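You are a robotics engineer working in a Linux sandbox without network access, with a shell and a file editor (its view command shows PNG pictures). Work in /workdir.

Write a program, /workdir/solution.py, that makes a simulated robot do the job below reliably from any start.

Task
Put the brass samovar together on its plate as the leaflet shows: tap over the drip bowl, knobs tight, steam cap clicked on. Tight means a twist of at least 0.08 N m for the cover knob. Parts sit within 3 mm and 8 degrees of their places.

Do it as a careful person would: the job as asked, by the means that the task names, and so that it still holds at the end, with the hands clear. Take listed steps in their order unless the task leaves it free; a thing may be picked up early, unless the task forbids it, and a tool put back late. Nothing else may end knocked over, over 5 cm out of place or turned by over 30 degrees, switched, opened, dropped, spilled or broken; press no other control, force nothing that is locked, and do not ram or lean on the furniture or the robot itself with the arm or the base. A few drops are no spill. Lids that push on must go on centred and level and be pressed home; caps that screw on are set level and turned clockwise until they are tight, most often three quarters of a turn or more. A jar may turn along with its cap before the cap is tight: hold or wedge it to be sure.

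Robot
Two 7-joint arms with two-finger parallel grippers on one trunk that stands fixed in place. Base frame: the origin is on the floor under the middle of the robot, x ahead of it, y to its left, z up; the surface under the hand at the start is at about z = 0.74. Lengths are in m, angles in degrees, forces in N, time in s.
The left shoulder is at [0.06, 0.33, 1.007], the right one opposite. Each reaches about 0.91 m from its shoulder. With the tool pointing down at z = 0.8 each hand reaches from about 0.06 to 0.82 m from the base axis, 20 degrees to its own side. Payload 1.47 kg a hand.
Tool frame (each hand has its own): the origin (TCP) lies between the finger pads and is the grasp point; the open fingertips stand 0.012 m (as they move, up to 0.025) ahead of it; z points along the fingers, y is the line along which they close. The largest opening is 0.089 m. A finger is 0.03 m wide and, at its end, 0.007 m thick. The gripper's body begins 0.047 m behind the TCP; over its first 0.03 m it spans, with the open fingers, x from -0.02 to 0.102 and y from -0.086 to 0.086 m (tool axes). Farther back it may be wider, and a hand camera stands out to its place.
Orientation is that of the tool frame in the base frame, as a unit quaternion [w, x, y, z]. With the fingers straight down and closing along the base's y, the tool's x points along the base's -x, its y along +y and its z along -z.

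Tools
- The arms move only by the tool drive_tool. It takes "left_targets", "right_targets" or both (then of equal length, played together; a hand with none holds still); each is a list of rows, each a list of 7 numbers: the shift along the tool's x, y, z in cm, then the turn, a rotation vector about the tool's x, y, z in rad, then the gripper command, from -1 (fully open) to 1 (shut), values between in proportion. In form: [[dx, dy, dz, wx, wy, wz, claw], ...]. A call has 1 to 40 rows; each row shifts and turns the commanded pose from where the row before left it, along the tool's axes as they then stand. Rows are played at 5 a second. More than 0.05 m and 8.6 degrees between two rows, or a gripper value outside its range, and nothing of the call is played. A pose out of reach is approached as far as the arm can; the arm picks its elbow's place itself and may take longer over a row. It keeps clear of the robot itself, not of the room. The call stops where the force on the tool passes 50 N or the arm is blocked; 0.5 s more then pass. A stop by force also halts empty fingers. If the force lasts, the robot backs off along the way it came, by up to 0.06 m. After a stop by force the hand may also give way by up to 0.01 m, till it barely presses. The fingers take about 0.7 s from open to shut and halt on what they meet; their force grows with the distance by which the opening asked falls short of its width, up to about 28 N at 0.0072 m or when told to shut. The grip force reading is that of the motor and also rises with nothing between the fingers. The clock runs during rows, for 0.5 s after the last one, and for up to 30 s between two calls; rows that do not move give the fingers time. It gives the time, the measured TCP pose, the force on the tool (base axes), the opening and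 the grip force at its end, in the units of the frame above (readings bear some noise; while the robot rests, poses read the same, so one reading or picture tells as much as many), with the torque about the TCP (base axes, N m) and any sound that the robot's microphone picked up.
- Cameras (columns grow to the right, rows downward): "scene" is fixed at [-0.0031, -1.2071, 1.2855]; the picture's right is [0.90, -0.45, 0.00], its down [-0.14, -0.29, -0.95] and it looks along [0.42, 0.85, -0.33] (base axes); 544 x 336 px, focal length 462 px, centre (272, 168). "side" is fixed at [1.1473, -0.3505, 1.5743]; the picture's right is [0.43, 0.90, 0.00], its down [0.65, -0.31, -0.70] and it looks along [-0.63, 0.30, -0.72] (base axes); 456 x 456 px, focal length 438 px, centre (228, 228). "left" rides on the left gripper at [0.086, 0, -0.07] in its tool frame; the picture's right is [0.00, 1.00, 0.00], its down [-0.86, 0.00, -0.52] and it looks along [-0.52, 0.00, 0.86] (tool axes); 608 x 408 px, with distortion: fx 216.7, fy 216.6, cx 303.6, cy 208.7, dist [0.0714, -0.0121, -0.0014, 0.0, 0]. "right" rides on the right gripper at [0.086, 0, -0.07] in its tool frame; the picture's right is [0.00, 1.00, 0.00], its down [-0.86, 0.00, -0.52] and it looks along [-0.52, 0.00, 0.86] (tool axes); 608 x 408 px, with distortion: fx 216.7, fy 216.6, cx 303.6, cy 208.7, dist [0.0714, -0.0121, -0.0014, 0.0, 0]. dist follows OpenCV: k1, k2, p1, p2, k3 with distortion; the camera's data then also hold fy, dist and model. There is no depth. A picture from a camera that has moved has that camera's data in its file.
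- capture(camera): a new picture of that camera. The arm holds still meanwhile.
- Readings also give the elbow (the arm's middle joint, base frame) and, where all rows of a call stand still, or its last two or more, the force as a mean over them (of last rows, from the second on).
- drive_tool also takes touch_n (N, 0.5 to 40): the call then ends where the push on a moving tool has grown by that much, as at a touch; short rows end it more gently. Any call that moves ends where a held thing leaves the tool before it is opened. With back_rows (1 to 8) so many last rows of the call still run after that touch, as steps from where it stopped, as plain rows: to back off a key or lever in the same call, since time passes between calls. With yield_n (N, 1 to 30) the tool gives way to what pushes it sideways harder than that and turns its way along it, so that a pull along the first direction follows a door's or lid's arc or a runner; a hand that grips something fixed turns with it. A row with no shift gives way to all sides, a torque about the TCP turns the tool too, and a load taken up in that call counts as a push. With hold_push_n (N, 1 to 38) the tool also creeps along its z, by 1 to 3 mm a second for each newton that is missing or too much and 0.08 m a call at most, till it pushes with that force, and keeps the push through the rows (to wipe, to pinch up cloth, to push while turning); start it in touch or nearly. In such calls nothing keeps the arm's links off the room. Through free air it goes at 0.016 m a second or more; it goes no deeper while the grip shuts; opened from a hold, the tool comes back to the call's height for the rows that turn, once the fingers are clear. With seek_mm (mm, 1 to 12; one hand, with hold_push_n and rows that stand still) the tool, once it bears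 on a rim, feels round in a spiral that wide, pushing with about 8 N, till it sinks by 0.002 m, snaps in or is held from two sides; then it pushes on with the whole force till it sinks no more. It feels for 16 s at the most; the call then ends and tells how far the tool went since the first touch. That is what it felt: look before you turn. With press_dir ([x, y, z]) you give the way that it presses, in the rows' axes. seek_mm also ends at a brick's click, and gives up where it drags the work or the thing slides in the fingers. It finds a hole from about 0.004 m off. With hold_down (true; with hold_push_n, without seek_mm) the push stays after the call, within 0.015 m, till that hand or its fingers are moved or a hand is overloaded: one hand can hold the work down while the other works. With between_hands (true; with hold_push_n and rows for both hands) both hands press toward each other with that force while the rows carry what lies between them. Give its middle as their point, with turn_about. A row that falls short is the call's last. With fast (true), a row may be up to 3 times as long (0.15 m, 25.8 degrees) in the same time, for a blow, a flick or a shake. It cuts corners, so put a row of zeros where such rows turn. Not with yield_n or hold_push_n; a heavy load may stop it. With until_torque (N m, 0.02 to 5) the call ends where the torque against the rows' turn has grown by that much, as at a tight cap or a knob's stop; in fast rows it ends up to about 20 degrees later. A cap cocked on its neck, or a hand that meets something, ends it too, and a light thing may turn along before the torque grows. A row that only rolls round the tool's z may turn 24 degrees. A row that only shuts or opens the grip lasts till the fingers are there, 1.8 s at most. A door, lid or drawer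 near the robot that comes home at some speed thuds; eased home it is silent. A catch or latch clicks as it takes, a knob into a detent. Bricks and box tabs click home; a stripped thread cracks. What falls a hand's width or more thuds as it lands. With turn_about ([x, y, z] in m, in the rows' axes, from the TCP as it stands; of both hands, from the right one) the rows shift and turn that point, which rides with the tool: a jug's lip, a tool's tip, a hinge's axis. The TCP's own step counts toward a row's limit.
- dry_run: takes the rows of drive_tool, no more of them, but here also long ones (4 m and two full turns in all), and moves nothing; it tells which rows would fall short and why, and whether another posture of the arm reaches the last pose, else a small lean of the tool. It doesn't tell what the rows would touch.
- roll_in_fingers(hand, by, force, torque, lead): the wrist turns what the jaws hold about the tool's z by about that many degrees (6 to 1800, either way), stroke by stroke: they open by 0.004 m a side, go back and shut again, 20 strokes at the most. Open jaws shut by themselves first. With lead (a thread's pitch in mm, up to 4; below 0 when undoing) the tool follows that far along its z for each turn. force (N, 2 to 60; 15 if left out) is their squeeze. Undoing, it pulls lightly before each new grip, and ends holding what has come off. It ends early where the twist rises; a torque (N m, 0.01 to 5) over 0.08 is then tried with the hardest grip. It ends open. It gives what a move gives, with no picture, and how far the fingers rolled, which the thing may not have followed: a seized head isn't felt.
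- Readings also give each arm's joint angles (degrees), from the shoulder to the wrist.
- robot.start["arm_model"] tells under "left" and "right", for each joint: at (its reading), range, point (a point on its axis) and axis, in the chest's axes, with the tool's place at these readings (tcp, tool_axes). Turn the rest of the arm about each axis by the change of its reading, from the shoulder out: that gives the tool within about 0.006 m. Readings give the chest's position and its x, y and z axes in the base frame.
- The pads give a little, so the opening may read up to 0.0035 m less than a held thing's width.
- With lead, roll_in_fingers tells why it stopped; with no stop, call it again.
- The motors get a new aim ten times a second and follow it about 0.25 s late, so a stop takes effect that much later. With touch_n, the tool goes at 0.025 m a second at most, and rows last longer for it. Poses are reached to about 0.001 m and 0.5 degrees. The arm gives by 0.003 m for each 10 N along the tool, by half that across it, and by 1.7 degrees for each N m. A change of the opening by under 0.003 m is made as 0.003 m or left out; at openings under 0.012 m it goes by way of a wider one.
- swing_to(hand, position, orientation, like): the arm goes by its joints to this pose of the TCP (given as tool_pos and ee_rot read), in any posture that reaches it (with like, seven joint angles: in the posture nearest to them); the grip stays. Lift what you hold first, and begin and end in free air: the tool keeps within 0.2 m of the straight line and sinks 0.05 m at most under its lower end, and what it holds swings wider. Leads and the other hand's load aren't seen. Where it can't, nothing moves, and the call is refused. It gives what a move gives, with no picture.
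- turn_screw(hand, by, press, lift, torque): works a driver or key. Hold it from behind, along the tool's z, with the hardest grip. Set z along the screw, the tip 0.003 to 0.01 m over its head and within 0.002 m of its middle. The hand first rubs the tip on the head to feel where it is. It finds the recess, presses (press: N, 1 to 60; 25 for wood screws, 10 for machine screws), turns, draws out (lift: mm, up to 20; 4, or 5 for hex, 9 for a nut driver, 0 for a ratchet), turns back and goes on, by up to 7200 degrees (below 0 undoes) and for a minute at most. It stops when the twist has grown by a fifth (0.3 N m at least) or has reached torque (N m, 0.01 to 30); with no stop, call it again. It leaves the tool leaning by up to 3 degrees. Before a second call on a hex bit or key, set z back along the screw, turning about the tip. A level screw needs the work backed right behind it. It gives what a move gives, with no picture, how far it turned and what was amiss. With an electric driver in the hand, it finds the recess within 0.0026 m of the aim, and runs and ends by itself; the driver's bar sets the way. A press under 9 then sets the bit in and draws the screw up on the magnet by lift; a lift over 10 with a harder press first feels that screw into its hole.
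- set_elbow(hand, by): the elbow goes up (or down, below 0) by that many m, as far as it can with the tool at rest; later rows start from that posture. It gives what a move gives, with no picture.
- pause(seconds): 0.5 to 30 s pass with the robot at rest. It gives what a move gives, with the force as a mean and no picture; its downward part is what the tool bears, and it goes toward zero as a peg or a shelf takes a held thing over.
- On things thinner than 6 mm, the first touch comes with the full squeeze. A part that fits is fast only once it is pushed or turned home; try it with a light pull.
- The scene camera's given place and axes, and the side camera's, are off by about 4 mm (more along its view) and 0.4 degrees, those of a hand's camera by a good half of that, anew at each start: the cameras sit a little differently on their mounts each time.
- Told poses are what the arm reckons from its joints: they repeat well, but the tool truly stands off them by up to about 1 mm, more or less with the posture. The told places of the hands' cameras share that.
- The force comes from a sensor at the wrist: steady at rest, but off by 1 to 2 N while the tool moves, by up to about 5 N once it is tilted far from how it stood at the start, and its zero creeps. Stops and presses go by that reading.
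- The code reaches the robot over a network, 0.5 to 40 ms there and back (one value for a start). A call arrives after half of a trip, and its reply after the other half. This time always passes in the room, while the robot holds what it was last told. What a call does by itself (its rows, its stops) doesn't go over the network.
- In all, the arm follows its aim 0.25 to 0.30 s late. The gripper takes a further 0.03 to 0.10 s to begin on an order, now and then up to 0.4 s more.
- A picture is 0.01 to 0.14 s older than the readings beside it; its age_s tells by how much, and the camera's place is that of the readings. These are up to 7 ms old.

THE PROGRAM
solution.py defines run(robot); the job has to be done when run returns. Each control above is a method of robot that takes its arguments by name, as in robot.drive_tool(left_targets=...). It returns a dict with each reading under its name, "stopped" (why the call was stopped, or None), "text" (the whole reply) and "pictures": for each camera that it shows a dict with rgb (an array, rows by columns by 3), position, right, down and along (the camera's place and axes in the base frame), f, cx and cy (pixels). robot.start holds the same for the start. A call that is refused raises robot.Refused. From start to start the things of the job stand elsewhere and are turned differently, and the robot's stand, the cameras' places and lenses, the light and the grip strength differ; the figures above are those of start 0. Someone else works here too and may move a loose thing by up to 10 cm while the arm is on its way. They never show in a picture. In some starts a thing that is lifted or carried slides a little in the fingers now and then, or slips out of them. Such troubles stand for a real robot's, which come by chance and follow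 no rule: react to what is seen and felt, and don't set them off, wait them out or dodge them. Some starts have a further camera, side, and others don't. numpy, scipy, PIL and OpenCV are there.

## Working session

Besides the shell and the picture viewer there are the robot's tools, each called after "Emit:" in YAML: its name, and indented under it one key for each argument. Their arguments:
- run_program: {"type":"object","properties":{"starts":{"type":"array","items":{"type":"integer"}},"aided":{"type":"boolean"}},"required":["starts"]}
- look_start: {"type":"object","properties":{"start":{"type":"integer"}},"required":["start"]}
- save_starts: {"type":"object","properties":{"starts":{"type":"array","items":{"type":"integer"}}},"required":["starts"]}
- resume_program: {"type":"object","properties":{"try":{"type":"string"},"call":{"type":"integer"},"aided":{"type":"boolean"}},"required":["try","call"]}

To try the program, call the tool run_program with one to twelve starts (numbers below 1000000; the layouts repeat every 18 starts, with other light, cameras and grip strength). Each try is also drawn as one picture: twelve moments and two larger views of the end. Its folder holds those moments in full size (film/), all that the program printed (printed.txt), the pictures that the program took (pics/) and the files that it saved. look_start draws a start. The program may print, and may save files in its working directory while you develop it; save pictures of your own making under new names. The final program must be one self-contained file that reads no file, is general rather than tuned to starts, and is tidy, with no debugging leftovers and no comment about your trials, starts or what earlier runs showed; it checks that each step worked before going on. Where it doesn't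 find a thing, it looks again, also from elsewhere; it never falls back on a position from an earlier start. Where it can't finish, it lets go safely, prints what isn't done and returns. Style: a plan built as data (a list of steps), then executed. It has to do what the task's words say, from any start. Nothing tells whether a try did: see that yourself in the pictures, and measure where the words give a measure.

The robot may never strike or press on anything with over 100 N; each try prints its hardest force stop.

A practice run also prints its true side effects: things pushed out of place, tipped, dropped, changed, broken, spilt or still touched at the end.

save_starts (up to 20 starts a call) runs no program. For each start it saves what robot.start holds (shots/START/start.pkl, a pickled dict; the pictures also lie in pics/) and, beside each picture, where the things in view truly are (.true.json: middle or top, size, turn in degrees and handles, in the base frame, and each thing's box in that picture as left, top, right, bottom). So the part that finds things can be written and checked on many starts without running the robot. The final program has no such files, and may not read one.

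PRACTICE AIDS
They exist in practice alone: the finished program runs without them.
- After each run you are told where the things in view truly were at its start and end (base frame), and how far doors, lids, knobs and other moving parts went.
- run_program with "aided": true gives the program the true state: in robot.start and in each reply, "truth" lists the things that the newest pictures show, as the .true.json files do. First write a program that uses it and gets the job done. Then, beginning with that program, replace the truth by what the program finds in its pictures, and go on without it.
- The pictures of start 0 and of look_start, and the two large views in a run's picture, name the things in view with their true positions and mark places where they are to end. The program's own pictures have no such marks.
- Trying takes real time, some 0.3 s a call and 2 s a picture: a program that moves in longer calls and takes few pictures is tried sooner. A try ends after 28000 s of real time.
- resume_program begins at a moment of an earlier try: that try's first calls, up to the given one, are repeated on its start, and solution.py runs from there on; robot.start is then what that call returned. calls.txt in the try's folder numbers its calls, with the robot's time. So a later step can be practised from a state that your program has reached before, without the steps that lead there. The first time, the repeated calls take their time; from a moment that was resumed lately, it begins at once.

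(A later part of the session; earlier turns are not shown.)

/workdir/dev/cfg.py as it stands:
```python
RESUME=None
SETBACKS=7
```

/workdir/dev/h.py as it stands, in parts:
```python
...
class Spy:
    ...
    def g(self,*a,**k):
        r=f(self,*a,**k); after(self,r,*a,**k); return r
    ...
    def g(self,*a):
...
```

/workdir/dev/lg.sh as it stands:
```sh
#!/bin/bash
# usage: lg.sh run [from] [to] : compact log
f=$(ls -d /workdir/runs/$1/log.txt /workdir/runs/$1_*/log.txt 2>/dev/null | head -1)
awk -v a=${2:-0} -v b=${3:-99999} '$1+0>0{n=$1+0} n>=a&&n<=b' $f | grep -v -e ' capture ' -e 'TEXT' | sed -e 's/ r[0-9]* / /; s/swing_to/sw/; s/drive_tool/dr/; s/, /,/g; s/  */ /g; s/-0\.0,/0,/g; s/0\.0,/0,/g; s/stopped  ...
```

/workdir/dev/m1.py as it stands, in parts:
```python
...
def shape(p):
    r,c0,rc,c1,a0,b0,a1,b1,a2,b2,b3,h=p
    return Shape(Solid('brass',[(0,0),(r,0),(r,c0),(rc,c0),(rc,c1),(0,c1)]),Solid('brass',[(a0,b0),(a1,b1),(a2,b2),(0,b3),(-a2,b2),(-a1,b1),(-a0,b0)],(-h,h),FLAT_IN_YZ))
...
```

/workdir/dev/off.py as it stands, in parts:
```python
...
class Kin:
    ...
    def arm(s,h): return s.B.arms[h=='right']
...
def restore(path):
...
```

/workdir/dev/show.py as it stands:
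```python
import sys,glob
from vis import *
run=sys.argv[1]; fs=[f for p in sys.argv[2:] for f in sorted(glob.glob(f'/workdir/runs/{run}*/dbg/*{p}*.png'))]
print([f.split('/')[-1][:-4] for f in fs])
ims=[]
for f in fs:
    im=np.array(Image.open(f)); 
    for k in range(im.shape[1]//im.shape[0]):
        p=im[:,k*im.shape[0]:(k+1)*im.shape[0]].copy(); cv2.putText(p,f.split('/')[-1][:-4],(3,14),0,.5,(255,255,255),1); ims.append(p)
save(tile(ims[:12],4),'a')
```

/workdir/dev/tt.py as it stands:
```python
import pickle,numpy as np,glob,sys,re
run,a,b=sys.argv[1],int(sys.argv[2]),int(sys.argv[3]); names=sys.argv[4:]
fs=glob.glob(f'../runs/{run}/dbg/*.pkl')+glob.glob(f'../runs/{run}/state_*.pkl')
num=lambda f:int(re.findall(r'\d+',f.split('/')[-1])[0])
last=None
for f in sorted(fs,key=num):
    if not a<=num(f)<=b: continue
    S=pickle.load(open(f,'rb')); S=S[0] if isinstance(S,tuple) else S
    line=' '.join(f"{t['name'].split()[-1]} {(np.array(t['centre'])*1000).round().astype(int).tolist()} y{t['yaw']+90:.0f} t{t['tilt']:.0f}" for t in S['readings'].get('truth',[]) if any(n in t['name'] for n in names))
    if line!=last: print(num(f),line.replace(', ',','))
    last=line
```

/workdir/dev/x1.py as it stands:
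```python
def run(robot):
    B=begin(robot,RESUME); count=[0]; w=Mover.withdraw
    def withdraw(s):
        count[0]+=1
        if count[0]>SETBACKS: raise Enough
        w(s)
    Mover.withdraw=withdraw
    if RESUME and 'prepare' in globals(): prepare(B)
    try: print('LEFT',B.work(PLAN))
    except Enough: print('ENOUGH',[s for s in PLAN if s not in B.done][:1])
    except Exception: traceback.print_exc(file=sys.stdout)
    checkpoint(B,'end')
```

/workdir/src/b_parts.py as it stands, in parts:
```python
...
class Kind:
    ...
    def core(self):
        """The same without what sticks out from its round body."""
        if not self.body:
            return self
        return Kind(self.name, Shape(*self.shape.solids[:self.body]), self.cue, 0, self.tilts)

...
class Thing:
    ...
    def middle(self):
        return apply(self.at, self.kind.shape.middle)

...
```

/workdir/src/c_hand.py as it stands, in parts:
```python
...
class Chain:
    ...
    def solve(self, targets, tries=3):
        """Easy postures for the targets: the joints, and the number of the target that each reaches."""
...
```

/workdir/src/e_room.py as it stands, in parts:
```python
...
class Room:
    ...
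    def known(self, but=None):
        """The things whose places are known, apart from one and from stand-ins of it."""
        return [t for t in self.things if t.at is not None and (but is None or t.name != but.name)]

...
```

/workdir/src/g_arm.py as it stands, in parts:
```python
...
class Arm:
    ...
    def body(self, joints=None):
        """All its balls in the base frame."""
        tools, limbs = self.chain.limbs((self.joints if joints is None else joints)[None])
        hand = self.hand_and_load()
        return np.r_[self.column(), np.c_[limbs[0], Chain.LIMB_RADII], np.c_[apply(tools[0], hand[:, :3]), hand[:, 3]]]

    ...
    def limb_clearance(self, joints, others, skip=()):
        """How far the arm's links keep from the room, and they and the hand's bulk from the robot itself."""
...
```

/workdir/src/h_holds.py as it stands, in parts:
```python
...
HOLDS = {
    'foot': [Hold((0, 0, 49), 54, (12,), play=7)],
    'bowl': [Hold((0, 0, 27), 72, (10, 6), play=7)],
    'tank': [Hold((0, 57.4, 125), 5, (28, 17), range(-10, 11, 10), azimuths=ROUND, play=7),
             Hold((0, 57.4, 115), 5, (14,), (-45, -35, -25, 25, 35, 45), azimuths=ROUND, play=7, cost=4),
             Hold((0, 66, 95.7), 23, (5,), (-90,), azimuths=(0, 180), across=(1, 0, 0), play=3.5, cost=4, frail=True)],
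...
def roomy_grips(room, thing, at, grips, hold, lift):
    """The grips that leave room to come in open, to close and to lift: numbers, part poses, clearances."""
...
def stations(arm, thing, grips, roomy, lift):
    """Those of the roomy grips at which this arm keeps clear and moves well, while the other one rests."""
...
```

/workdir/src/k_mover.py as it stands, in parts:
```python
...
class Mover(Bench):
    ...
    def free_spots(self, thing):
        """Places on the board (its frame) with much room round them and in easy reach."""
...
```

```bash
cd /workdir/dev; ./lg.sh 031_start31 411 640 | grep -e stroke | awk '{printf "%s/%s ",$3,$4}'; echo; W=160 ./lg.sh 031_start31 484 640 | grep -e '#' -e '==' | grep -v stroke;  python3 tt.py 031_start31 385 640 'cover' ; W=150 ./lg.sh 031_start31 484 640 | grep 'c1.00' | awk 'NR%3==1' | cut -c1-150
```

```text
0.024/135 0.0/135 0.024/135 0.035/135 -0.023/135 0.009/135 0.01/135 0.011/135 0.027/135 -0.012/135 0.003/135 0.007/135 -0.006/135 0.006/135 -0.011/135 0.146/135 0.145/12 0.015/105 0.002/105 -0.014/105 0.004/105 -0.015/105 -0.041/105 0.041/105 0.02/105 0.026/105 -0.052/105 -0.038/105 -0.012/105 -0.002/105 -0.002/105 -0.005/105 -0.003/105 -0.005/105 0.021/105 -0.007/105 -0.028/105 0.057/105 0.059/12 0.064/12 0.064/12 0.097/12 0.072/12 0.085/12 0.064/12 0.086/12 0.087/12 0.026/12 0.111/12 0.075/12 0.095/12 0.087/12 0.073/12 0.079/12 0.038/12 0.083/12 
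 # sits knob 2 [1. 0.91] true-mine [ 0.1 -0.4 0.3] tilt 0/0.2 yaw 211.0/-2.0
 # off [ 0.8 0.4 -0.2] 0.2 -0.0
== tighten right knob
 # near knob 2 left (0,0,21) lean 60 in part 60
 # near knob 1 right (0,0,23) lean 30 in part 30
 # SETBACK the right knob did not get tight
== inspect
 # sits knob 1 [0. 0.43] true-mine [-0. 0.4 -0.5] tilt 0/0.3 yaw 51.0/-2.2
 # off [-0.6 -0.5 -3.9] 0.3 0.0
 # sits knob 1 [0. 0.74] true-mine [ 0.4 -0.4 0. ] tilt 0/0.8 yaw 51.0/-2.7
 # off [-0.7 0.2 -4.4] 0.9 -0.0
== put right knob
 # examine knob 1 [1. 0.69] true-mine [ 0.7 -0.2 0.4] tilt 0/0.0 yaw 51.0/-2.7
 # plan knob 1 seat 943 right 1.7
386 cover [574,-77,925] y-1 t0 knob [559,-438,763] y198 t90 knob [575,-30,944] y212 t0
403 cover [574,-77,925] y-1 t0 knob [573,-124,961] y54 t1 knob [575,-30,944] y212 t0
411 cover [575,-77,925] y-1 t0 knob [574,-124,944] y54 t0 knob [575,-30,944] y212 t0
484 cover [575,-77,925] y-2 t0 knob [574,-124,944] y50 t0 knob [577,-30,939] y211 t0
624 cover [574,-76,925] y-3 t0 knob [572,-123,939] y51 t0 knob [577,-29,939] y209 t0
497 t845.7 dr left 1x[0,0,0,0,0,0.0] c1.00 [0.5815,-0.0147,0.9549] F [0.4,-0.5,0.2] M [0.1,0.01,-0.05] gap 0.0207 24.8 
508 t866.2 dr right 13x[-0.09,1.82,0.08,0.92,0,1.59] c1.00 [0.5657,-0.1304,0.9638] F [0.7,1.5,-0.1] M [-0.06,-0.03,-0.01] gap 0.0204 24.6 
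517 t888.8 dr right 13x[-0.09,1.83,0.08,0.92,0,1.59] c1.00 [0.5655,-0.1304,0.964] F [0.6,2.3,0.4] M [-0.11,-0.01,-0.03] gap 0.0207 24.8 
526 t911.5 dr right 13x[-0.08,1.84,0.08,0.92,0,1.59] c1.00 [0.5654,-0.1305,0.9639] F [0.7,1.4,-0.1] M [-0.05,0.03,0.03] gap 0.0207 24.2 
535 t933.8 dr right 13x[-0.08,1.86,0.07,0.92,0,1.59] c1.00 [0.5656,-0.1306,0.9638] F [0.7,1.3,0.3] M [-0.07,0.04,0.0] gap 0.0207 25.3 
544 t955.6 dr right 13x[-0.08,1.86,0.07,0.92,0,1.59] c1.00 [0.5654,-0.1306,0.9642] F [0.7,1.9,-0.5] M [-0.05,-0.04,-0.01] gap 0.0207 24.6 
553 t977.8 dr right 13x[-0.08,1.86,0.07,0.92,0,1.59] c1.00 [0.5656,-0.1305,0.9643] F [1.3,2.7,-0.2] M [-0.03,0.01,0.02] gap 0.0204 25.5 
562 t999.8 dr right 13x[-0.08,1.86,0.07,0.92,0,1.59] c1.00 [0.5648,-0.1307,0.9639] F [-0.2,0.7,-0.2] M [-0.07,-0.02,0.04] gap 0.0207 25.2 
571 t1012.9 dr right 3x[0,0.21,0.01,0.1,0,0.18] c1.00 [0.5799,-0.1303,0.9641] F [0,-1.2,0.1] M [-0.07,0.06,0.15] gap 0.0207 24.5 
580 t1022.6 dr right 3x[0,0.21,0.01,0.1,0,0.18] c1.00 [0.5799,-0.1306,0.9644] F [0.4,-1.7,0.3] M [-0.09,0.05,0.14] gap 0.0207 24.5 
589 t1032.4 dr right 3x[0,0.21,0,0.1,0,0.18] c1.00 [0.5801,-0.1301,0.9644] F [-0.1,-0.9,0.3] M [-0.13,0.04,0.15] gap 0.0207 24.6 
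598 t1042.6 dr right 3x[0,0.21,0,0.1,0,0.18] c1.00 [0.5802,-0.1306,0.9646] F [-0.6,-0.6,-0.3] M [-0.11,0.03,0.15] gap 0.0207 24.8 
607 t1052.9 dr right 3x[0,0.21,0,0.1,0,0.18] c1.00 [0.5799,-0.1306,0.9645] F [-0.4,-1.4,0.2] M [-0.11,0.04,0.14] gap 0.0207 24.6 
616 t1063.5 dr right 3x[0,0.21,0,0.1,0,0.18] c1.00 [0.58,-0.1305,0.9642] F [-1.2,-2.1,0.1] M [-0.1,0.05,0.15] gap 0.0207 24.5 
```

```bash
cd /workdir/runs; for r in 030_start4 031_start18 031_start19 031_start20 031_start29 031_start31 031_start32; do python3 - $r <<'E'
import sys,re
L=open(sys.argv[1]+'/log.txt').read().split('== tighten')[1:]
for blk in L:
    blk=blk.split('\n==')[0]
    s=re.findall(r'# stroke (\S+) (\d+)',blk); lean=re.findall(r'near knob \d (\w+) \(0, 0, 23\) lean (\d+)',blk); g=re.findall(r'c1.00.*gap (\S+) (\S+)',blk)
    tot=sum(int(a) for _,a in s)
    print(sys.argv[1],lean,g[-1],tot,' '.join(f'{float(a):.2f}/{b}' for a,b in s[-7:]), '| early sd %.3f'%(sum(float(a)**2 for a,_ in s[:12])/12)**.5)
E
done; grep -n "M \[" 031_start31/log.txt | awk '$1~/:(56[5-9]|57[0-9])$/' | sed 's/.*drive_tool//' | cut -c1-190
```

```text
030_start4 [('left', '30')] ('0.0209', '22.5') 2253 -0.04/105 -0.03/105 -0.04/105 0.00/105 0.09/105 0.12/12 0.19/12 | early sd 0.022
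030_start4 [('right', '30')] ('0.0209', '23.1') 2217 0.00/105 -0.01/105 0.02/105 -0.01/105 0.02/105 0.12/105 0.15/12 | early sd 0.011
031_start18 [('left', '30')] ('0.0208', '28.1') 2172 0.01/135 -0.00/135 0.00/135 0.02/135 0.03/135 0.23/135 0.10/12 | early sd 0.023
031_start18 [('right', '30')] ('0.0208', '27.7') 2172 0.02/120 -0.03/120 0.03/120 -0.04/120 -0.01/120 0.10/120 0.28/12 | early sd 0.024
031_start19 [('left', '15')] ('0.0208', '27.2') 2172 -0.01/180 0.02/180 0.01/180 0.02/180 -0.01/180 0.15/180 0.24/12 | early sd 0.047
031_start19 [('right', '15')] ('0.0208', '27.7') 2172 0.02/90 0.01/90 0.01/90 0.01/90 -0.03/90 0.11/90 0.29/12 | early sd 0.012
031_start20 [('left', '45')] ('0.0207', '22.8') 2172 0.04/90 -0.03/90 -0.03/90 0.01/90 -0.06/90 0.15/90 0.12/12 | early sd 0.026
031_start20 [('right', '15')] ('0.0207', '23.0') 2172 -0.01/120 0.01/120 0.01/120 -0.01/120 -0.01/120 0.16/120 0.17/12 | early sd 0.015
031_start29 [('left', '30')] ('0.0207', '27.9') 2172 -0.01/120 0.02/120 0.00/120 -0.01/120 -0.05/120 0.18/120 0.25/12 | early sd 0.016
031_start29 [('right', '30')] ('0.0207', '28.1') 2217 0.01/105 -0.01/105 -0.01/105 0.01/105 -0.00/105 0.18/105 0.12/12 | early sd 0.023
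031_start31 [('left', '30')] ('0.0207', '25.3') 2172 0.00/135 0.01/135 -0.01/135 0.01/135 -0.01/135 0.15/135 0.14/12 | early sd 0.019
031_start31 [('right', '30')] ('0.0207', '24.5') 2421 0.07/12 0.10/12 0.09/12 0.07/12 0.08/12 0.04/12 0.08/12 | early sd 0.028
031_start32 [('left', '30')] ('0.0209', '27.8') 2172 -0.01/135 -0.00/135 0.04/135 0.01/135 0.02/135 0.11/135 0.23/12 | early sd 0.023
031_start32 [('right', '15')] ('0.0209', '28.2') 2184 0.04/180 -0.01/180 0.01/180 0.01/180 0.07/180 0.20/12 0.26/12 | early sd 0.028
 right 3x[0.0, 0.21, 0.01, 0.1, 0.0, 0.18] c1.00 {'fast': True} [0.5802, -0.1306, 0.9647] F [0.5, -1.5, 1.9] M [-0.08, 0.06, 0.11] gap 0.0207 24.5  
 right 1x[0.0, 0.0, 0.0, 0.0, 0.0, 0.0] c0.44  [0.5805, -0.1301, 0.9642] F [-0.1, 0.5, -0.1] M [-0.06, -0.01, 0.04] gap 0.0244 0.1  
 right 2x[-0.02, -0.21, 0.0, -0.1, 0.0, -0.18] c0.44 {'fast': True} [0.581, -0.1289, 0.9644] F [0.0, 0.6, 0.2] M [-0.08, 0.0, 0.04] gap 0.0244 0.1  
 right 3x[0.0, 0.21, 0.01, 0.1, 0.0, 0.18] c1.00 {'fast': True} [0.5802, -0.1305, 0.9642] F [-0.4, -1.2, 0.3] M [-0.09, -0.02, 0.13] gap 0.0207 24.6  
 right 1x[0.0, 0.0, 0.0, 0.0, 0.0, 0.0] c0.44  [0.5802, -0.1301, 0.9642] F [0.0, 0.5, 0.2] M [-0.07, 0.0, 0.05] gap 0.0249 0.0  
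 right 2x[-0.02, -0.21, 0.0, -0.1, 0.0, -0.18] c0.44 {'fast': True} [0.5808, -0.1284, 0.9644] F [0.2, 0.6, -0.1] M [-0.08, 0.04, 0.06] gap 0.0249 0.0  
 right 3x[0.0, 0.21, 0.01, 0.1, 0.0, 0.18] c1.00 {'fast': True} [0.5799, -0.1303, 0.9641] F [0.0, -1.2, 0.1] M [-0.07, 0.06, 0.15] gap 0.0207 24.5  
 right 1x[0.0, 0.0, 0.0, 0.0, 0.0, 0.0] c0.44  [0.5798, -0.1296, 0.9642] F [0.3, 0.8, -0.1] M [-0.09, 0.05, 0.07] gap 0.0244 0.2  
 right 2x[-0.02, -0.21, 0.0, -0.1, 0.0, -0.18] c0.44 {'fast': True} [0.581, -0.1283, 0.9643] F [0.4, 0.7, 0.4] M [-0.13, 0.05, 0.09] gap 0.0244 0.1  
 right 3x[0.0, 0.21, 0.01, 0.1, 0.0, 0.18] c1.00 {'fast': True} [0.5801, -0.1305, 0.9643] F [-0.3, -1.0, 0.2] M [-0.07, 0.03, 0.16] gap 0.0207 25.0  
 right 1x[0.0, 0.0, 0.0, 0.0, 0.0, 0.0] c0.44  [0.5803, -0.1301, 0.9644] F [-0.1, 0.5, -0.1] M [-0.07, 0.01, 0.05] gap 0.0244 0.0  
 right 2x[-0.02, -0.21, 0.0, -0.1, 0.0, -0.18] c0.44 {'fast': True} [0.5813, -0.1279, 0.9645] F [-0.1, 0.4, 0.3] M [-0.06, -0.03, 0.04] gap 0.0244 0.1  
 right 3x[0.0, 0.21, 0.01, 0.1, 0.0, 0.18] c1.00 {'fast': True} [0.5803, -0.1306, 0.9639] F [-0.3, -1.3, 0.2] M [-0.1, 0.04, 0.15] gap 0.0207 24.8  
 right 1x[0.0, 0.0, 0.0, 0.0, 0.0, 0.0] c0.44  [0.5803, -0.1299, 0.9643] F [0.3, 0.5, 0.2] M [-0.08, 0.04, 0.06] gap 0.0244 0.1  
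 right 2x[-0.02, -0.21, 0.0, -0.1, 0.0, -0.18] c0.44 {'fast': True} [0.5815, -0.1279, 0.9645] F [0.3, 0.7, 0.1] M [-0.1, 0.05, 0.06] gap 0.0244 0.1  
```

```bash
cd /workdir/dev; grep -c crack ../runs/031*/log.txt | tr '\n' ' '; W=200 ./lg.sh 031_start35 125 131 | grep '#'; ls ../runs/031_start35/state*; cat k1.py; cat why.py; grep -o "middle \[[^]]*\]" /dev/null; cat > tmp.py <<'E'
from off import *
import glob
f=sorted(glob.glob('../runs/031_start35/dbg/*examine_tank.pkl'))[0]
B,T,V=restore(f[8:]); t=T[0]
print(t.at.round(3),[ (x.name,x.middle.round(3).tolist()) for x in B.room.known()])
for hold in HOLDS['tank'][:2]:
    grips,held,costs=hold.grips(t.kind)
    tk=roomy_grips(B.room,t,t.at,grips,hold,.04)
    print(len(grips),len(tk[0]),[len(stations(a,t,grips,tk,.04).grip) for a in B.arms])
    tools=tk[1]@grips[tk[0]]; arm=B.arms[0]
    print(np.sort(np.linalg.norm(tools[:, :3, 3] - 0.2 * tools[:, :3, 2] - arm.shoulder, axis=1))[:5].round(3))
    j,w=arm.chain.solve(tools,3); print(len(j))
    if len(j): print(j[:5].round(), arm.limb_clearance(j,arm.other.body(arm.other.rest),[t]).round(3)[:20])
E
python3 tmp.py
```

```text
../runs/031_start18/log.txt:0 ../runs/031_start19/log.txt:0 ../runs/031_start20/log.txt:0 ../runs/031_start28/log.txt:0 ../runs/031_start29/log.txt:0 ../runs/031_start31/log.txt:0 ../runs/031_start32/log.txt:0 ../runs/031_start35/log.txt:0  # sits bowl 1 [1. 0.68] true-mine [ 0.7 -0.1 0.1] tilt 0/0.2 yaw 207.0/-0.3
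 # off [-0.5 0.3 0.4] 0.2 0.0
 # examine tank 1 [1. 0.77] true-mine [ 0.2 -0.6 -0.4] tilt 0/0.2 yaw 154.0/153.9
 # SETBACK no way to take the tank 1
../runs/031_start35/state_125.pkl
../runs/031_start35/state_131.pkl
../runs/031_start35/state_136.pkl
../runs/031_start35/state_140.pkl
../runs/031_start35/state_145.pkl
../runs/031_start35/state_149.pkl
../runs/031_start35/state_154.pkl
../runs/031_start35/state_158.pkl
../runs/031_start35/state_163.pkl
../runs/031_start35/state_167.pkl
../runs/031_start35/state_172.pkl
../runs/031_start35/state_176.pkl
../runs/031_start35/state_182.pkl
../runs/031_start35/state_34.pkl
../runs/031_start35/state_53.pkl
../runs/031_start35/state_99.pkl
# kinematic rehearsal of the whole plan with vision stubbed
from off import *
import cProfile,pstats
G=refine.__globals__
class V:
    def __init__(s,a): s.eye=a.tool@MOUNT
Arm.view=lambda s,picture=None:(setattr(s.link.robot,'pics',getattr(s.link.robot,'pics',0)+1),V(s))[1]
for n in('refine','fit','spin_about_axis'): G[n]=lambda *a,**k:None
for n in('likeness','merit','track','borne_out'): G[n]=lambda *a,**k:.7
def grip(s,w): s.link.robot.width=w; s.set_gap(0)
Arm.grip=grip
_lower=Mover.lower
def lower(s,arm,seat,nudge):
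    arm.move(s.target(arm,seat,seat.short+seat.proud),.003); return True
Mover.lower=lower
Fitter.clicked=lambda s:True
def wind(s,arm,axis,angle):
    s.notes.append(f'{arm.side[0]}{angle}/{180-tilt_of(arm.aim):.0f}'); start=arm.aim
    arm.drive(np.array([turn(Z,-a,axis)@start for a in [*range(5,angle+1,5),*range(angle-5,-1,-5)]])); return .15
Fitter.wind=wind
def sits(s,t,goal,views): t.at=nearest_alike(t.kind,goal,t.at); return True
Fitter.sits=sits
hook(Mover,'plan',lambda B,r,t,seat:r[0] is not seat and B.notes.append(f'LAY:{t.name}({tilt_of(t.at):.0f}->{tilt_of(r[0].at):.0f})'))
def timed(name):
    f=getattr(Fitter,name)
    def g(s,*a):
        c=time.process_time()
        try: return f(s,*a)
        finally:
            c=time.process_time()-c
            if c>12: s.notes.append(f'{name} {" ".join(a)} c{c:.0f}')
    setattr(Fitter,name,g)
for n in('put','click','tighten','inspect'): timed(n)
_plan=Mover.plan
class Stop(Exception): pass
def plan(s,thing,seat):
    try: return _plan(s,thing,seat)
    except Setback as e:
        os.makedirs('../runs/kin',exist_ok=True); pickle.dump(dump_state(s),open(f'../runs/kin/{s.number}.pkl','wb')); raise Stop(f'{e} tilt {tilt_of(thing.at):.0f} at {thing.middle.round(3)}')
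Mover.plan=plan
def go(n):
    def make(f):
        k=Kin({},f.start['arm_model']); k.start=dict(f.start); k.r=dict(f.start,stopped=None); k.B=Fitter(k); return k.B
    B=layout(n,make); B.notes=[]; B.done={('survey',)}; t0=time.process_time()
    for t in B.loose: t.at=B.way_round(t,None)
    for a in B.arms[::-1]: B.link.readings=B.link.robot.put(a.side,a.rest); a.aim=a.tool
    B.number=n; k=B.link.robot
    try: left=B.work(PLAN)
    except Stop as e: left=[str(e)]
    print(n,'LEFT' if left else 'ok',left[:1],B.notes,f'cpu{time.process_time()-t0:.0f} t{k.t:.0f} calls{k.calls} pics{k.pics} bad{getattr(k,"bad",0)}',flush=True)
    return B
if __name__=='__main__':
    if len(sys.argv)>2:
        p=cProfile.Profile(); p.runcall(go,int(sys.argv[1])); pstats.Stats(p).sort_stats('cumtime').print_stats(28)
    else:
        for n in map(int,sys.argv[1].split(',')): go(n)
from off import *
def why(B,t,st):
    goal=shift(0,0,st.short*MM)@B.goal(st); lift=(st.lift-st.short)*MM
    print(t.name,'tilt',round(tilt_of(t.at)),t.middle.round(3),'axis',t.at[:3,2].round(2),'goal',goal[:3,3].round(3))
    for h in HOLDS[t.kind.name]:
        g,_,c=h.grips(t.kind); lean=lambda n:sorted({round(heading((-g[k][2,2],-g[k][0,2]))) for k in n})
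        lv=roomy_grips(B.room,t,goal,g,h,lift); tk=roomy_grips(B.room,t,t.at,g,h,.04)
        print(' hold',h.centre,len(g),'leave',lean(lv[0]),'take',lean(tk[0]),'both',len(set(lv[0])&set(tk[0])))
        for a in B.arms:
            s1=stations(a,t,g,tk,.04); s2=stations(a,t,g,lv,lift); print('   ',a.side,'take',lean(s1.grip),'leave',lean(s2.grip),'both',len(set(s1.grip)&set(s2.grip)))
if __name__=='__main__':
    B=restore(sys.argv[1]); st=SEATS[sys.argv[2]]
    for t in B.loose:
        if t.kind.name==st.part and t not in B.seated.values(): why(B,t,st)
[[-0.898 -0.44   0.003  0.832]
 [ 0.44  -0.898 -0.001  0.221]
 [ 0.003  0.001  1.     0.74 ]
 [ 0.     0.     0.     1.   ]] [('board', [0.63, -0.022, 0.755]), ('leaflet', [0.965, -0.288, 0.872]), ('plate', [0.632, -0.023, 0.756]), ('tank 1', [0.858, 0.209, 0.802]), ('pot 1', [0.707, -0.274, 0.786]), ('tube 1', [0.653, 0.283, 0.822]), ('cover 1', [0.513, -0.197, 0.763]), ('foot 1', [0.68, -0.023, 0.78]), ('bowl 1', [0.569, -0.022, 0.772]), ('crown 1', [0.671, -0.171, 0.77]), ('lid 1', [0.651, 0.137, 0.767]), ('handle 1', [0.645, 0.5, 0.753]), ('handle 2', [0.664, -0.494, 0.754]), ('lever 1', [0.573, 0.407, 0.777]), ('knob 1', [0.544, -0.453, 0.762]), ('knob 2', [0.518, -0.343, 0.762]), ('cap 1', [0.65, -0.46, 0.76])]
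236 236 [0, 0]
[0.716 0.716 0.716 0.716 0.716]
30
[[   9.   62.   -3.   41.   -6.   72. -121.]
 [   8.   62.    0.   41.   -9.   72. -121.]
 [   7.   62.    2.   41.  -11.   72. -120.]
 [   9.   61.   -3.   40.   -6.   73. -121.]
 [   8.   61.    0.   40.   -9.   73. -121.]] [0.04 0.04 0.04 0.04 0.04 0.04 0.04 0.04 0.04 0.04 0.04 0.04 0.04 0.04
 0.04 0.04 0.04 0.04 0.04 0.04]
144 143 [101, 0]
[0.647 0.647 0.652 0.654 0.654]
107
[[  13.   58.    1.   55.  -11.   44.   24.]
 [  11.   58.    5.   55.  -16.   45.   26.]
 [  16.   58.   -4.   55.   -6.   44.   22.]
 [  11.   58.    5.   55.  -16.   45. -154.]
 [  10.   58.    8.   55.  -19.   45. -153.]] [0.04 0.04 0.04 0.04 0.04 0.04 0.04 0.04 0.04 0.04 0.04 0.04 0.04 0.04
 0.04 0.04 0.04 0.04 0.04 0.04]
```

```bash
cd /workdir/dev; cat > tmp.py <<'E'
from off import *
import glob
f=sorted(glob.glob('../runs/031_start35/dbg/*examine_tank.pkl'))[0]
B,T,V=restore(f[8:]); t=T[0]
print(B.free_spots(t),t.kind.shape.radius,t.kind.core.shape.radius)
E
python3 tmp.py; W=200 ./lg.sh 031_start28 166 460 | grep -e '#' -e '==' | grep -v -e lower | sed 's/true-mine//g; s/ handle 1//' | cut -c1-110 | head -70
```

```text
[] 0.10790503509335257 0.08650023121356382
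 # sits handle 2 [1. 0.63]  [0.3 0.2 0.1] tilt 3/0.4 yaw 180.0/90.2
 # off [ 1. -0.2 -0.7] 0.4 0.2
== put right handle
 # examine [1. 0.59]  [-0.4 0.8 0.8] tilt 160/159.9 yaw 198.0/108.0
 # plan LAY-BY [-0.08 0.2 0.01] tilt 105 33 left 17.6
 # near left (20.7,0,26.6) lean 0 in part 160
 # sight [0.81 1. ]  [-0.4 -0.4 0.4] tilt 105/104.2 yaw 170.0/82.5
 # examine [1. 0.68]  [-0.1 0.6 0.2] tilt 160/159.1 yaw 168.0/77.1
 # plan LAY-BY [-0.08 0.23 0. ] tilt 75 18 left 15.3
 # near left (20.7,0,26.6) lean 29 in part 130
 # sight [0.87 1. ]  [ 0.7 0.9 -0.4] tilt 78/76.1 yaw 181.0/91.6
 # examine [1. 0.76]  [-0.4 0.6 0.5] tilt 160/158.8 yaw 13.0/-76.6
 # plan LAY-BY [-0.09 0.22 0. ] tilt 60 9 right 16.0
 # near right (20.7,0,26.6) lean 29 in part 130
 # sight [0.9 1. ]  [-0.1 -0.1 0. ] tilt 61/60.4 yaw 259.0/168.4
 # examine [1. 0.64]  [ 0.9 -0. 0.6] tilt 160/158.6 yaw 76.0/-13.3
 # plan LAY-BY [-0.08 0.21 0. ] tilt 60 3 left 15.9
 # near left (20.7,0,26.6) lean 34 in part 125
 # sight [0.8 1. ]  [-0.7 -0.4 0.2] tilt 62/62.9 yaw -13.0/-103.5
 # sight [0.85 1. ]  [-0.3 0.2 0.4] tilt 59/59.5 yaw -13.0/-102.7
 # examine [1. 0.75]  [-0.5 2.6 4.4] tilt 160/58.8 yaw 166.0/89.6
 # plan seat 9 left 8.2
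 # near left (20.7,0,26.6) lean 6 in part 55
 # sight [0.45 0.49]  [-0.1 3.3 3.2] tilt 94/1.0 yaw -3.0/-89.4  [0.2 0.5 0.1] tilt 0/0.4 yaw 0.0/-1.7
 # sight [0.44 0.48]  [0.7 3. 4.2] tilt 96/1.4 yaw 6.0/-91.9  [ 1. 1. -0.1] tilt 0/0.5 yaw 0.0/-0.3
 # sight [0.45 0.49]  [0. 3. 3.] tilt 97/0.7 yaw 0.0/-90.2  [ 0.9 0.9 -0.2] tilt 0/0.5 yaw 0.0/-0.2
 # sight [0.53 0.51]  [0.1 4.1 4.7] tilt 97/7.0 yaw -6.0/-90.4  [ 0.9 0.9 -0.3] tilt 0/0.4 yaw 0.0/-0.4
 # sight [0.47 0.51]  [0.4 4.2 4.8] tilt 104/1.2 yaw -3.0/-90.2  [ 0.6 0.9 -0.7] tilt 0/0.3 yaw 0.0/-0.5
 # sight [0.51 0.5 ]  [0.6 4. 4.5] tilt 106/2.4 yaw -3.0/-90.6  [ 0.6 0.7 -0.5] tilt 0/0.4 yaw 0.0/-0.3
 # sight [0.53 0.5 ]  [0.6 3.5 3.8] tilt 103/3.6 yaw -3.0/-90.7  [ 0.9 0.9 -0.5] tilt 0/0.5 yaw 0.0/-0.1
 # sight [0.44 0.48]  [-0. 3. 4.3] tilt 99/1.2 yaw -4.0/-90.3  [ 0.8 1. -0.3] tilt 0/0.5 yaw 0.0/-0.2
 # sight [0.53 0.5 ]  [0.3 1.2 1.2] tilt 100/16.5 yaw -3.0/-90.4  [ 1.1 0.9 -0.3] tilt 0/0.5 yaw 0.0/-0.0
 # SETBACK no free way to bring the
 # sight [0.64 1. ]  [-0.1 0.6 2.1] tilt 126/45.4 yaw 119.0/29.7
 # sight [0.63 1. ]  [0.1 0.5 1.9] tilt 124/43.3 yaw 115.0/30.0
== inspect
== put right handle
 # examine [1. 0.61]  [0.5 0.2 0.6] tilt 160/158.9 yaw 119.0/28.5
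 # plan LAY-BY [-0.07 0.22 0. ] tilt 60 9 left 12.2
 # near left (20.7,0,26.6) lean 59 in part 100
 # sight [0.7 1. ]  [ 0.2 -0.2 0.9] tilt 61/60.5 yaw 122.0/30.9
 # examine [1. 0.62]  [-0.5 0.4 0.7] tilt 160/159.2 yaw -58.0/-148.0
 # plan LAY-BY [-0.08 0.22 0. ] tilt 45 6 right 13.6
 # near right (20.7,0,26.6) lean 64 in part 95
 # sight [0.65 1. ]  [-0.9 0.7 -0.3] tilt 46/45.3 yaw 269.0/178.2
 # examine [0. 0.28]  [26.1 -2.9 3.5] tilt 160/28.1 yaw 91.0/163.8
 # examine [1. 0.64]  [0.5 0.1 0.8] tilt 160/159.8 yaw 91.0/0.8
 # plan LAY-BY [-0.08 0.21 0. ] tilt 60 6 left 19.6
 # near left (20.7,0,26.6) lean 35 in part 125
 # sight [0.88 1. ]  [-0.3 0.4 -0.4] tilt 60/59.6 yaw -30.0/-121.4
 # examine [1. 0.77]  [ 0.2 -0.3 0.6] tilt 160/159.5 yaw 151.0/59.6
 # plan LAY-BY [-0.08 0.21 0. ] tilt 60 6 left 19.3
 # near left (20.7,0,26.6) lean 35 in part 125
 # sight [0.83 1. ]  [ 0.3 0.4 -0.3] tilt 62/61.2 yaw -41.0/-131.5
 # examine [1. 0.77]  [-0.3 0.5 0.5] tilt 160/158.9 yaw 149.0/58.1
 # plan LAY-BY [-0.08 0.21 0. ] tilt 60 6 left 21.5
 # near left (20.7,0,26.6) lean 34 in part 125
 # sight [0.84 1. ]  [-0.4 0. 0.1] tilt 62/60.8 yaw -38.0/-128.7
 # SETBACK the could not be brought into a useful position
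== inspect
 # sits lever 1 [0. 0.25]  [-0.1 0.5 -0.2] tilt 0/0.1 yaw 0.0/0.4
 # off [1.1 0.7 0.5] 0.5 0.9
 # sits lever 1 [1. 0.52]  [-0.1 0.7 -0.4] tilt 0/0.3 yaw 0.0/-0.8
 # off [1.1 0. 0.8] 0.2 -0.0
== put right handle
```

```bash
cd /workdir/dev; ls ../runs/031_start28/dbg | grep -e handle | grep png | sed -n '3,22p' | tr '\n' ' '; python3 show.py 031_start28 '23?_sight_h' '24?_examine_h' '25?_examine_h' '25?_sight_h' '26?_sight_h'
```

```text
166_sits_handle.png 172_examine_handle.png 183_sight_handle.png 190_examine_handle.png 201_sight_handle.png 208_examine_handle.png 220_sight_handle.png 231_examine_handle.png 242_sight_handle.png 244_sight_handle.png 251_examine_handle.png 266_sight_handle.png 276_sight_handle.png 284_sight_handle.png 293_sight_handle.png 296_sight_handle.png 305_sight_handle.png 308_sight_handle.png 311_sight_handle.png 319_sight_handle.png ['251_examine_handle', '266_sight_handle']
```

View /workdir/v/a.png

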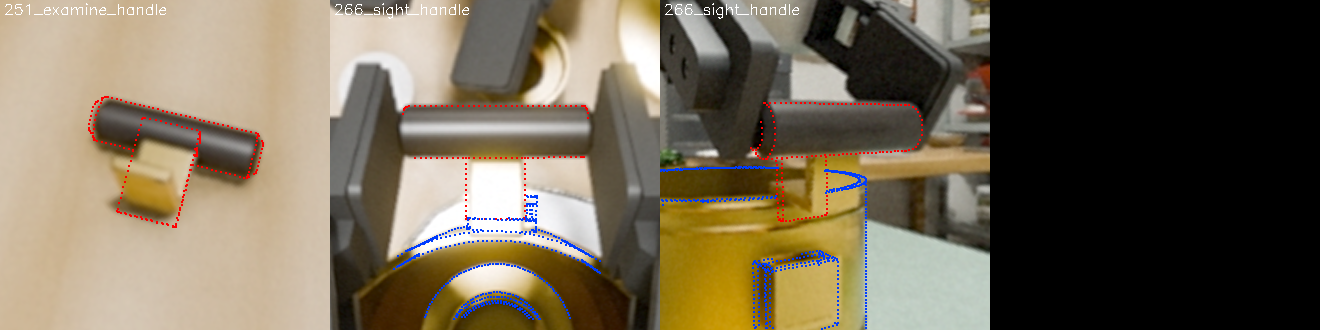

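```bash
cd /workdir; ls; ls src dev; wc -l src/*; cat dev/build.sh dev/go.sh
```

```text
dev
pics
runs
shots
show_true.py
solution.py
src
src_bak1
src_bak2
start0
v
dev:
a.txt
b.txt
ba.py
base0.py
build.sh
c1.py
c2.py
cache_004_start0.pkl
cache_004_start14.pkl
cache_005_start0.pkl
cfg.py
crops.py
d1.py
d2.py
d3.py
d4.py
d5.py
data.py
e1.py
e2.py
e3.py
e4.py
e5.py
e6.py
ed.py
fing0.py
fing1.py
go.sh
h.py
inst.pkl
k1.py
k2.py
k3.py
k4.py
kin1.py
lg.sh
lib.py
m1.py
off.py
ov.py
p1.py
params.json
pm.py
poses.pkl
prof.out
s1.py
show.py
t1.py
t2.py
t3.py
t4.py
t5.py
t6.py
t7.py
t8.py
t9.py
tmp.py
tt.py
vis.py
w2.py
w3.py
w4.py
why.py
x1.py
x2.py

src:
a_geometry.py
b_parts.py
c_hand.py
d_views.py
e_room.py
f_finding.py
g_arm.py
h_holds.py
i_survey.py
j_plan.py
k_mover.py
l_fitter.py
   298 src/a_geometry.py
   163 src/b_parts.py
   128 src/c_hand.py
   216 src/d_views.py
    84 src/e_room.py
   275 src/f_finding.py
   329 src/g_arm.py
   223 src/h_holds.py
   160 src/i_survey.py
    52 src/j_plan.py
   296 src/k_mover.py
   239 src/l_fitter.py
  2463 total
#!/bin/bash
# usage: build.sh [extra files]; concatenates src and the extras into solution.py
cd /workdir; out=solution.py; : > $out
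for f in src/*.py "$@"; do cat $f >> $out; printf '\n\n' >> $out; done
python3 -c "import ast;ast.parse(open('/workdir/solution.py').read())"
#!/bin/bash
# usage: go.sh RESUME|None SETBACKS [extra]
cd /workdir; r=$1; [ "$r" != None ] && r="'$r'"; printf "RESUME=$r\nSETBACKS=$2\n" > dev/cfg.py; shift; shift; dev/build.sh dev/h.py dev/cfg.py dev/x1.py "$@"
```

```bash
cd /workdir; cat src/l_fitter*
```

```text
# ---------------------------------------------------------------- the steps of the plan

class Fitter(Mover):
    """Carries out the plan. done: the steps that have been carried out and still hold."""

    def __init__(self, robot):
        super().__init__(robot)
        self.done = set()

    # ---- putting a part in its seat

    def choose(self, seat):
        """The loose part that goes most easily to a seat, and the arm that is to look at it."""
        for thing in self.loose:
            if thing.at is None and thing not in self.room.missing:
                with suppress(Setback):
                    self.find(thing)
        free = [t for t in self.loose if t.kind.name == seat.part and t not in self.seated.values()]
        if all(thing.at is None for thing in free):
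            self.find(free[0])
        free = sorted((t for t in free if t.at is not None), key=lambda t: distance(t.at, self.goal(seat)))
        if distance(free[0].at, self.goal(seat)) < 0.04:
            free = free[:1]
        found = [(way, thing) for thing in free for way in self.transfers(thing, seat)[:1]]
        if not found:
            return free[0], None
        way, thing = min(found, key=lambda pair: pair[0].cost)
        return thing, way.arm

    def advance(self, thing, seat, arm=None):
        """Take a thing to its seat, or else to a lay-by; views of it if it is in its seat."""
        there, views = self.examine(thing, arm)
        if not there:
            thing.lose()
            views = self.find(thing)
        stop, ways = self.plan(thing, seat)
        way = self.take(thing, ways, views)
        watching = self.place(way.arm, stop)
        self.let_go(way.arm, way.hold.gap)
        return [arm.view() for arm in (way.arm, way.arm.other)[:1 + watching]] if stop is seat else None

    def clear(self):
        """Move the parts that lie on the plate or behind it, where the samovar will bar the way to them."""
        for thing in self.loose:
            if thing.at is not None and thing.kind.name not in ('foot', 'bowl', 'tank'):
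                x, y, _ = apply(inverse(self.plate.at), thing.middle)
                if abs(y) < SHADOW and x > 0 or self.plate.kind.shape.distance(np.array([(x, y, 0)]))[0] < 0.02:
                    self.advance(thing, None)

    def put(self, name):
        seat = SEATS[name]
        thing, arm = self.choose(seat)
        self.link.sounds.clear()
        for _ in range(5):
            if views := self.advance(thing, seat, arm):
                self.check(name, thing, views, seat.proud)
                self.seated[name] = thing
                return
        raise Setback(f'the {thing.name} could not be brought into a useful position')

    def sits(self, thing, goal, views):
        """Fit a part to these views; whether they show it at the goal pose."""
        others = self.room.known()
        if thing.kind.body:
            spin_about_axis(thing, views, others, 8)
        fit({thing: belief((0.001, 0.001, 0.0015), (1, 1, 2))}, views, others)
        thing.at = nearest_alike(thing.kind, thing.at, goal)
        off = inverse(goal) @ thing.at
        return (np.linalg.norm(off[:3, 3]) < 0.003 and tilt_of(off) < 6.5 and abs(heading(off[:3, 0])) < 5
                and borne_out(thing, views, others) > 0.25)

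    def check(self, name, thing, views, proud):
        """Make sure that a part is in its seat, with a closer look at it and its base in case of doubt."""
        seat, before = SEATS[name], thing.at
        if not self.sits(thing, shift(Z * proud * MM) @ self.goal(seat), views):
            thing.at, views = before, []
            for arm in self.arms:
                views += self.look(arm, thing.marks(), 0.12 + 1.2 * thing.kind.shape.radius, (25, 40, 10, 60), views, [thing])
            self.follow(seat.base, views, 10)
            track(thing, belief(0.002, 4), views, self.room.known())
            if not self.sits(thing, shift(Z * proud * MM) @ self.goal(seat), views):
                raise Setback(f'the {name} is not in its seat')
        rise = proud * MM + (self.goal(seat) - thing.at)[2, 3]
        thing.at = shift(Z * rise) @ align(thing.at[:3, 2], Z, thing.middle) @ thing.at

    # ---- the steam cap

    def clicked(self):
        return any('snap' in sound or 'click' in sound for sound in self.link.sounds)

    def click(self, name):
        """Press the cap home, unless it has clicked as it was put on."""
        cap = self.seated[name]
        if not self.clicked():
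            arm = self.press(cap)
            if not self.clicked():
                raise Setback(f'the {name} did not click')
            self.check(name, cap, [arm.view()], 0)

    def press(self, cap):
        """Press on the cap, with the shut fingers' tips where they reach it, harder and harder until it clicks; the arm."""
        for hold in PRESS:
            if ways := [way for arm in self.arms for way in holds_in_place(arm, cap, hold)[0]]:
                break
        else:
            raise Setback(f'no way to press the {cap.name}')
        ways.sort(key=lambda way: way.cost + self.staleness(way) + way.arm.effort(way.back))
        self.park(ways[0].arm.other)
        way = self.come_near(cap, ways)
        arm = way.arm
        self.close_in(cap, way)
        free, start = arm.reading('wrist_force')[2], arm.tool
        if hold.width:
            arm.grip(hold.width * MM)
        for _ in range(18):
            if self.clicked() or arm.reading('wrist_force')[2] - free > 20 or distance(arm.tool, start) > 0.007:
                break
            arm.glide(shift(-Z * 0.001) @ arm.aim)
        arm.unload()
        self.let_go(arm, hold.gap)
        arm.set_gap(0.03)
        return arm

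    # ---- the knobs

    def tighten(self, name):
        """Screw a knob down with one hand while the other one holds the cover by its cap or its other knob."""
        knob = self.seated[name]
        anchors = [t for t in self.seated.values() if t.kind.name in STEADY and t is not knob]
        standing, knob.at = knob.at, shift(Z * (self.goal(SEATS[name]) - knob.at)[2, 3]) @ knob.at
        for arm in self.arms:
            arm.set_gap(0.029)
        found = [twist for arm in self.arms for twist in twists(arm, knob, anchors)]
        knob.at = standing
        if not found:
            raise Setback(f'no way to turn the {name}')
        _, way, angle, anchor, steady = min(found, key=lambda t: t[0] + self.staleness(t[1]) + self.staleness(t[4]))
        arm = way.arm
        self.park(arm)
        self.come_near(anchor, [steady])
        self.come_near(knob, [way])
        self.refit(anchor)
        self.close_in(anchor, steady)
        arm.other.grip(steady.hold.width * MM)
        self.refit(knob)
        knob.at = shift(Z * (way.at - knob.at)[2, 3]) @ knob.at
        self.close_in(knob, way)
        tight = self.wind(arm, knob.middle, angle)
        self.let_go(arm, TWIST.gap)
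        self.let_go(arm.other, steady.hold.gap)
        if not tight:
            knob.at = standing
            raise Setback(f'the {name} did not get tight')
        views = [arm.view(), arm.other.view()]
        self.follow('cover', views, 8)
        self.check(name, knob, views, 0)

    def refit(self, thing):
        """Fit a small upright part on the cover to both cameras' views."""
        fit({thing: belief(0.0015, 0.05)}, [arm.view() for arm in self.arms], self.room.known())

    def stroke(self, arm, axis, angle):
        """Grip, turn clockwise about the upright through axis, let go and turn back; the twist at the stroke's end."""
        def twist():
            return (arm.reading('moment') + np.cross(arm.tool[:3, 3] - axis, arm.reading('wrist_force')))[2]

        start = arm.aim
        step = np.clip(7 / np.sqrt(np.hypot(*start[:2, 2]) + 0.05), 8, 22)
        angles = np.linspace(0, angle, int(angle / step) + 2)
        arc = np.array([shift(-Z * PITCH * a / 360) @ turn(Z, -a, axis) @ start for a in angles])
        arm.claw = 1.0
        stopped = arm.drive(arc, fast=True)
        strained, gripped = twist(), abs(arm.gap - TWIST.width * MM) < 0.003
        arm.set_gap(TWIST.gap)
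        strained -= twist()
        if stopped or not gripped or arm.drive(arc[-2::-1], fast=True):
            raise Setback('the knob could not be turned')
        return strained

    def wind(self, arm, axis, angle):
        """Turn a knob in strokes of this angle, in short ones once it resists; whether it got tight."""
        felt = [0, 0]
        for _ in range(TURNS * 360 // angle + 12):
            felt.append(self.stroke(arm, axis, angle if max(felt[-2:]) < 0.6 * TIGHT else 12))
            if min(felt[-2:]) > 1.25 * TIGHT:
                return True
        return False

    # ---- the whole

    def inspect(self):
        """Look the samovar over from both sides. What has left its seat is to be put there anew."""
        parts = {name: thing for name, thing in self.seated.items() if name in SEATS}
        points, views = np.concatenate([thing.marks()[::3] for thing in (self.plate, *parts.values())]), []
        for arm in self.arms:
            views += self.look(arm, points, 0.2 + 0.4 * np.ptp(points[:, 2]), (30, 45, 15), views, [self.plate, *parts.values()])
        if borne_out(self.plate, views, self.room.known()) < 0.25:
            self.find_plate(views)
        for name in parts:
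            self.follow(name, views, 8)
        for name, thing in reversed(parts.items()):
            if borne_out(thing, views, self.room.known()) > 0.25:
                continue
            try:
                self.check(name, thing, views, (thing.at - self.goal(SEATS[name]))[2, 3] / MM)
            except Setback as setback:
                if any(name in (SEATS[other].base, SEATS[other].guide) for other in self.seated if other in SEATS):
                    print(f'{setback}, and other parts rest on it')
                else:
                    print(setback)
                    del self.seated[name]
                    self.done -= {step for step in self.done if name in step}

    def work(self, plan):
        """Carry out the steps in their order, each with some tries; the steps that are left undone."""
        tries = Counter()
        while left := [step for step in plan if step not in self.done]:
            step = left[0]
            if tries[step] == TRIES:
                break
            tries[step] += 1
            try:
                getattr(self, step[0])(*step[1:])
                if all(earlier in self.done for earlier in plan[:plan.index(step)]):
                    self.done.add(step)
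                self.tried.clear()
            except Exception as setback:
                print(f"{' '.join(step)}: {setback}")
                self.withdraw()
                if plan[0] in self.done:
                    with suppress(Exception):
                        self.inspect()
        self.withdraw()
        return left


def run(robot):
    left = Fitter(robot).work(PLAN)
    print('Not done: ' + ', '.join(' '.join(step) for step in left) if left else 'The samovar is put together.')
```

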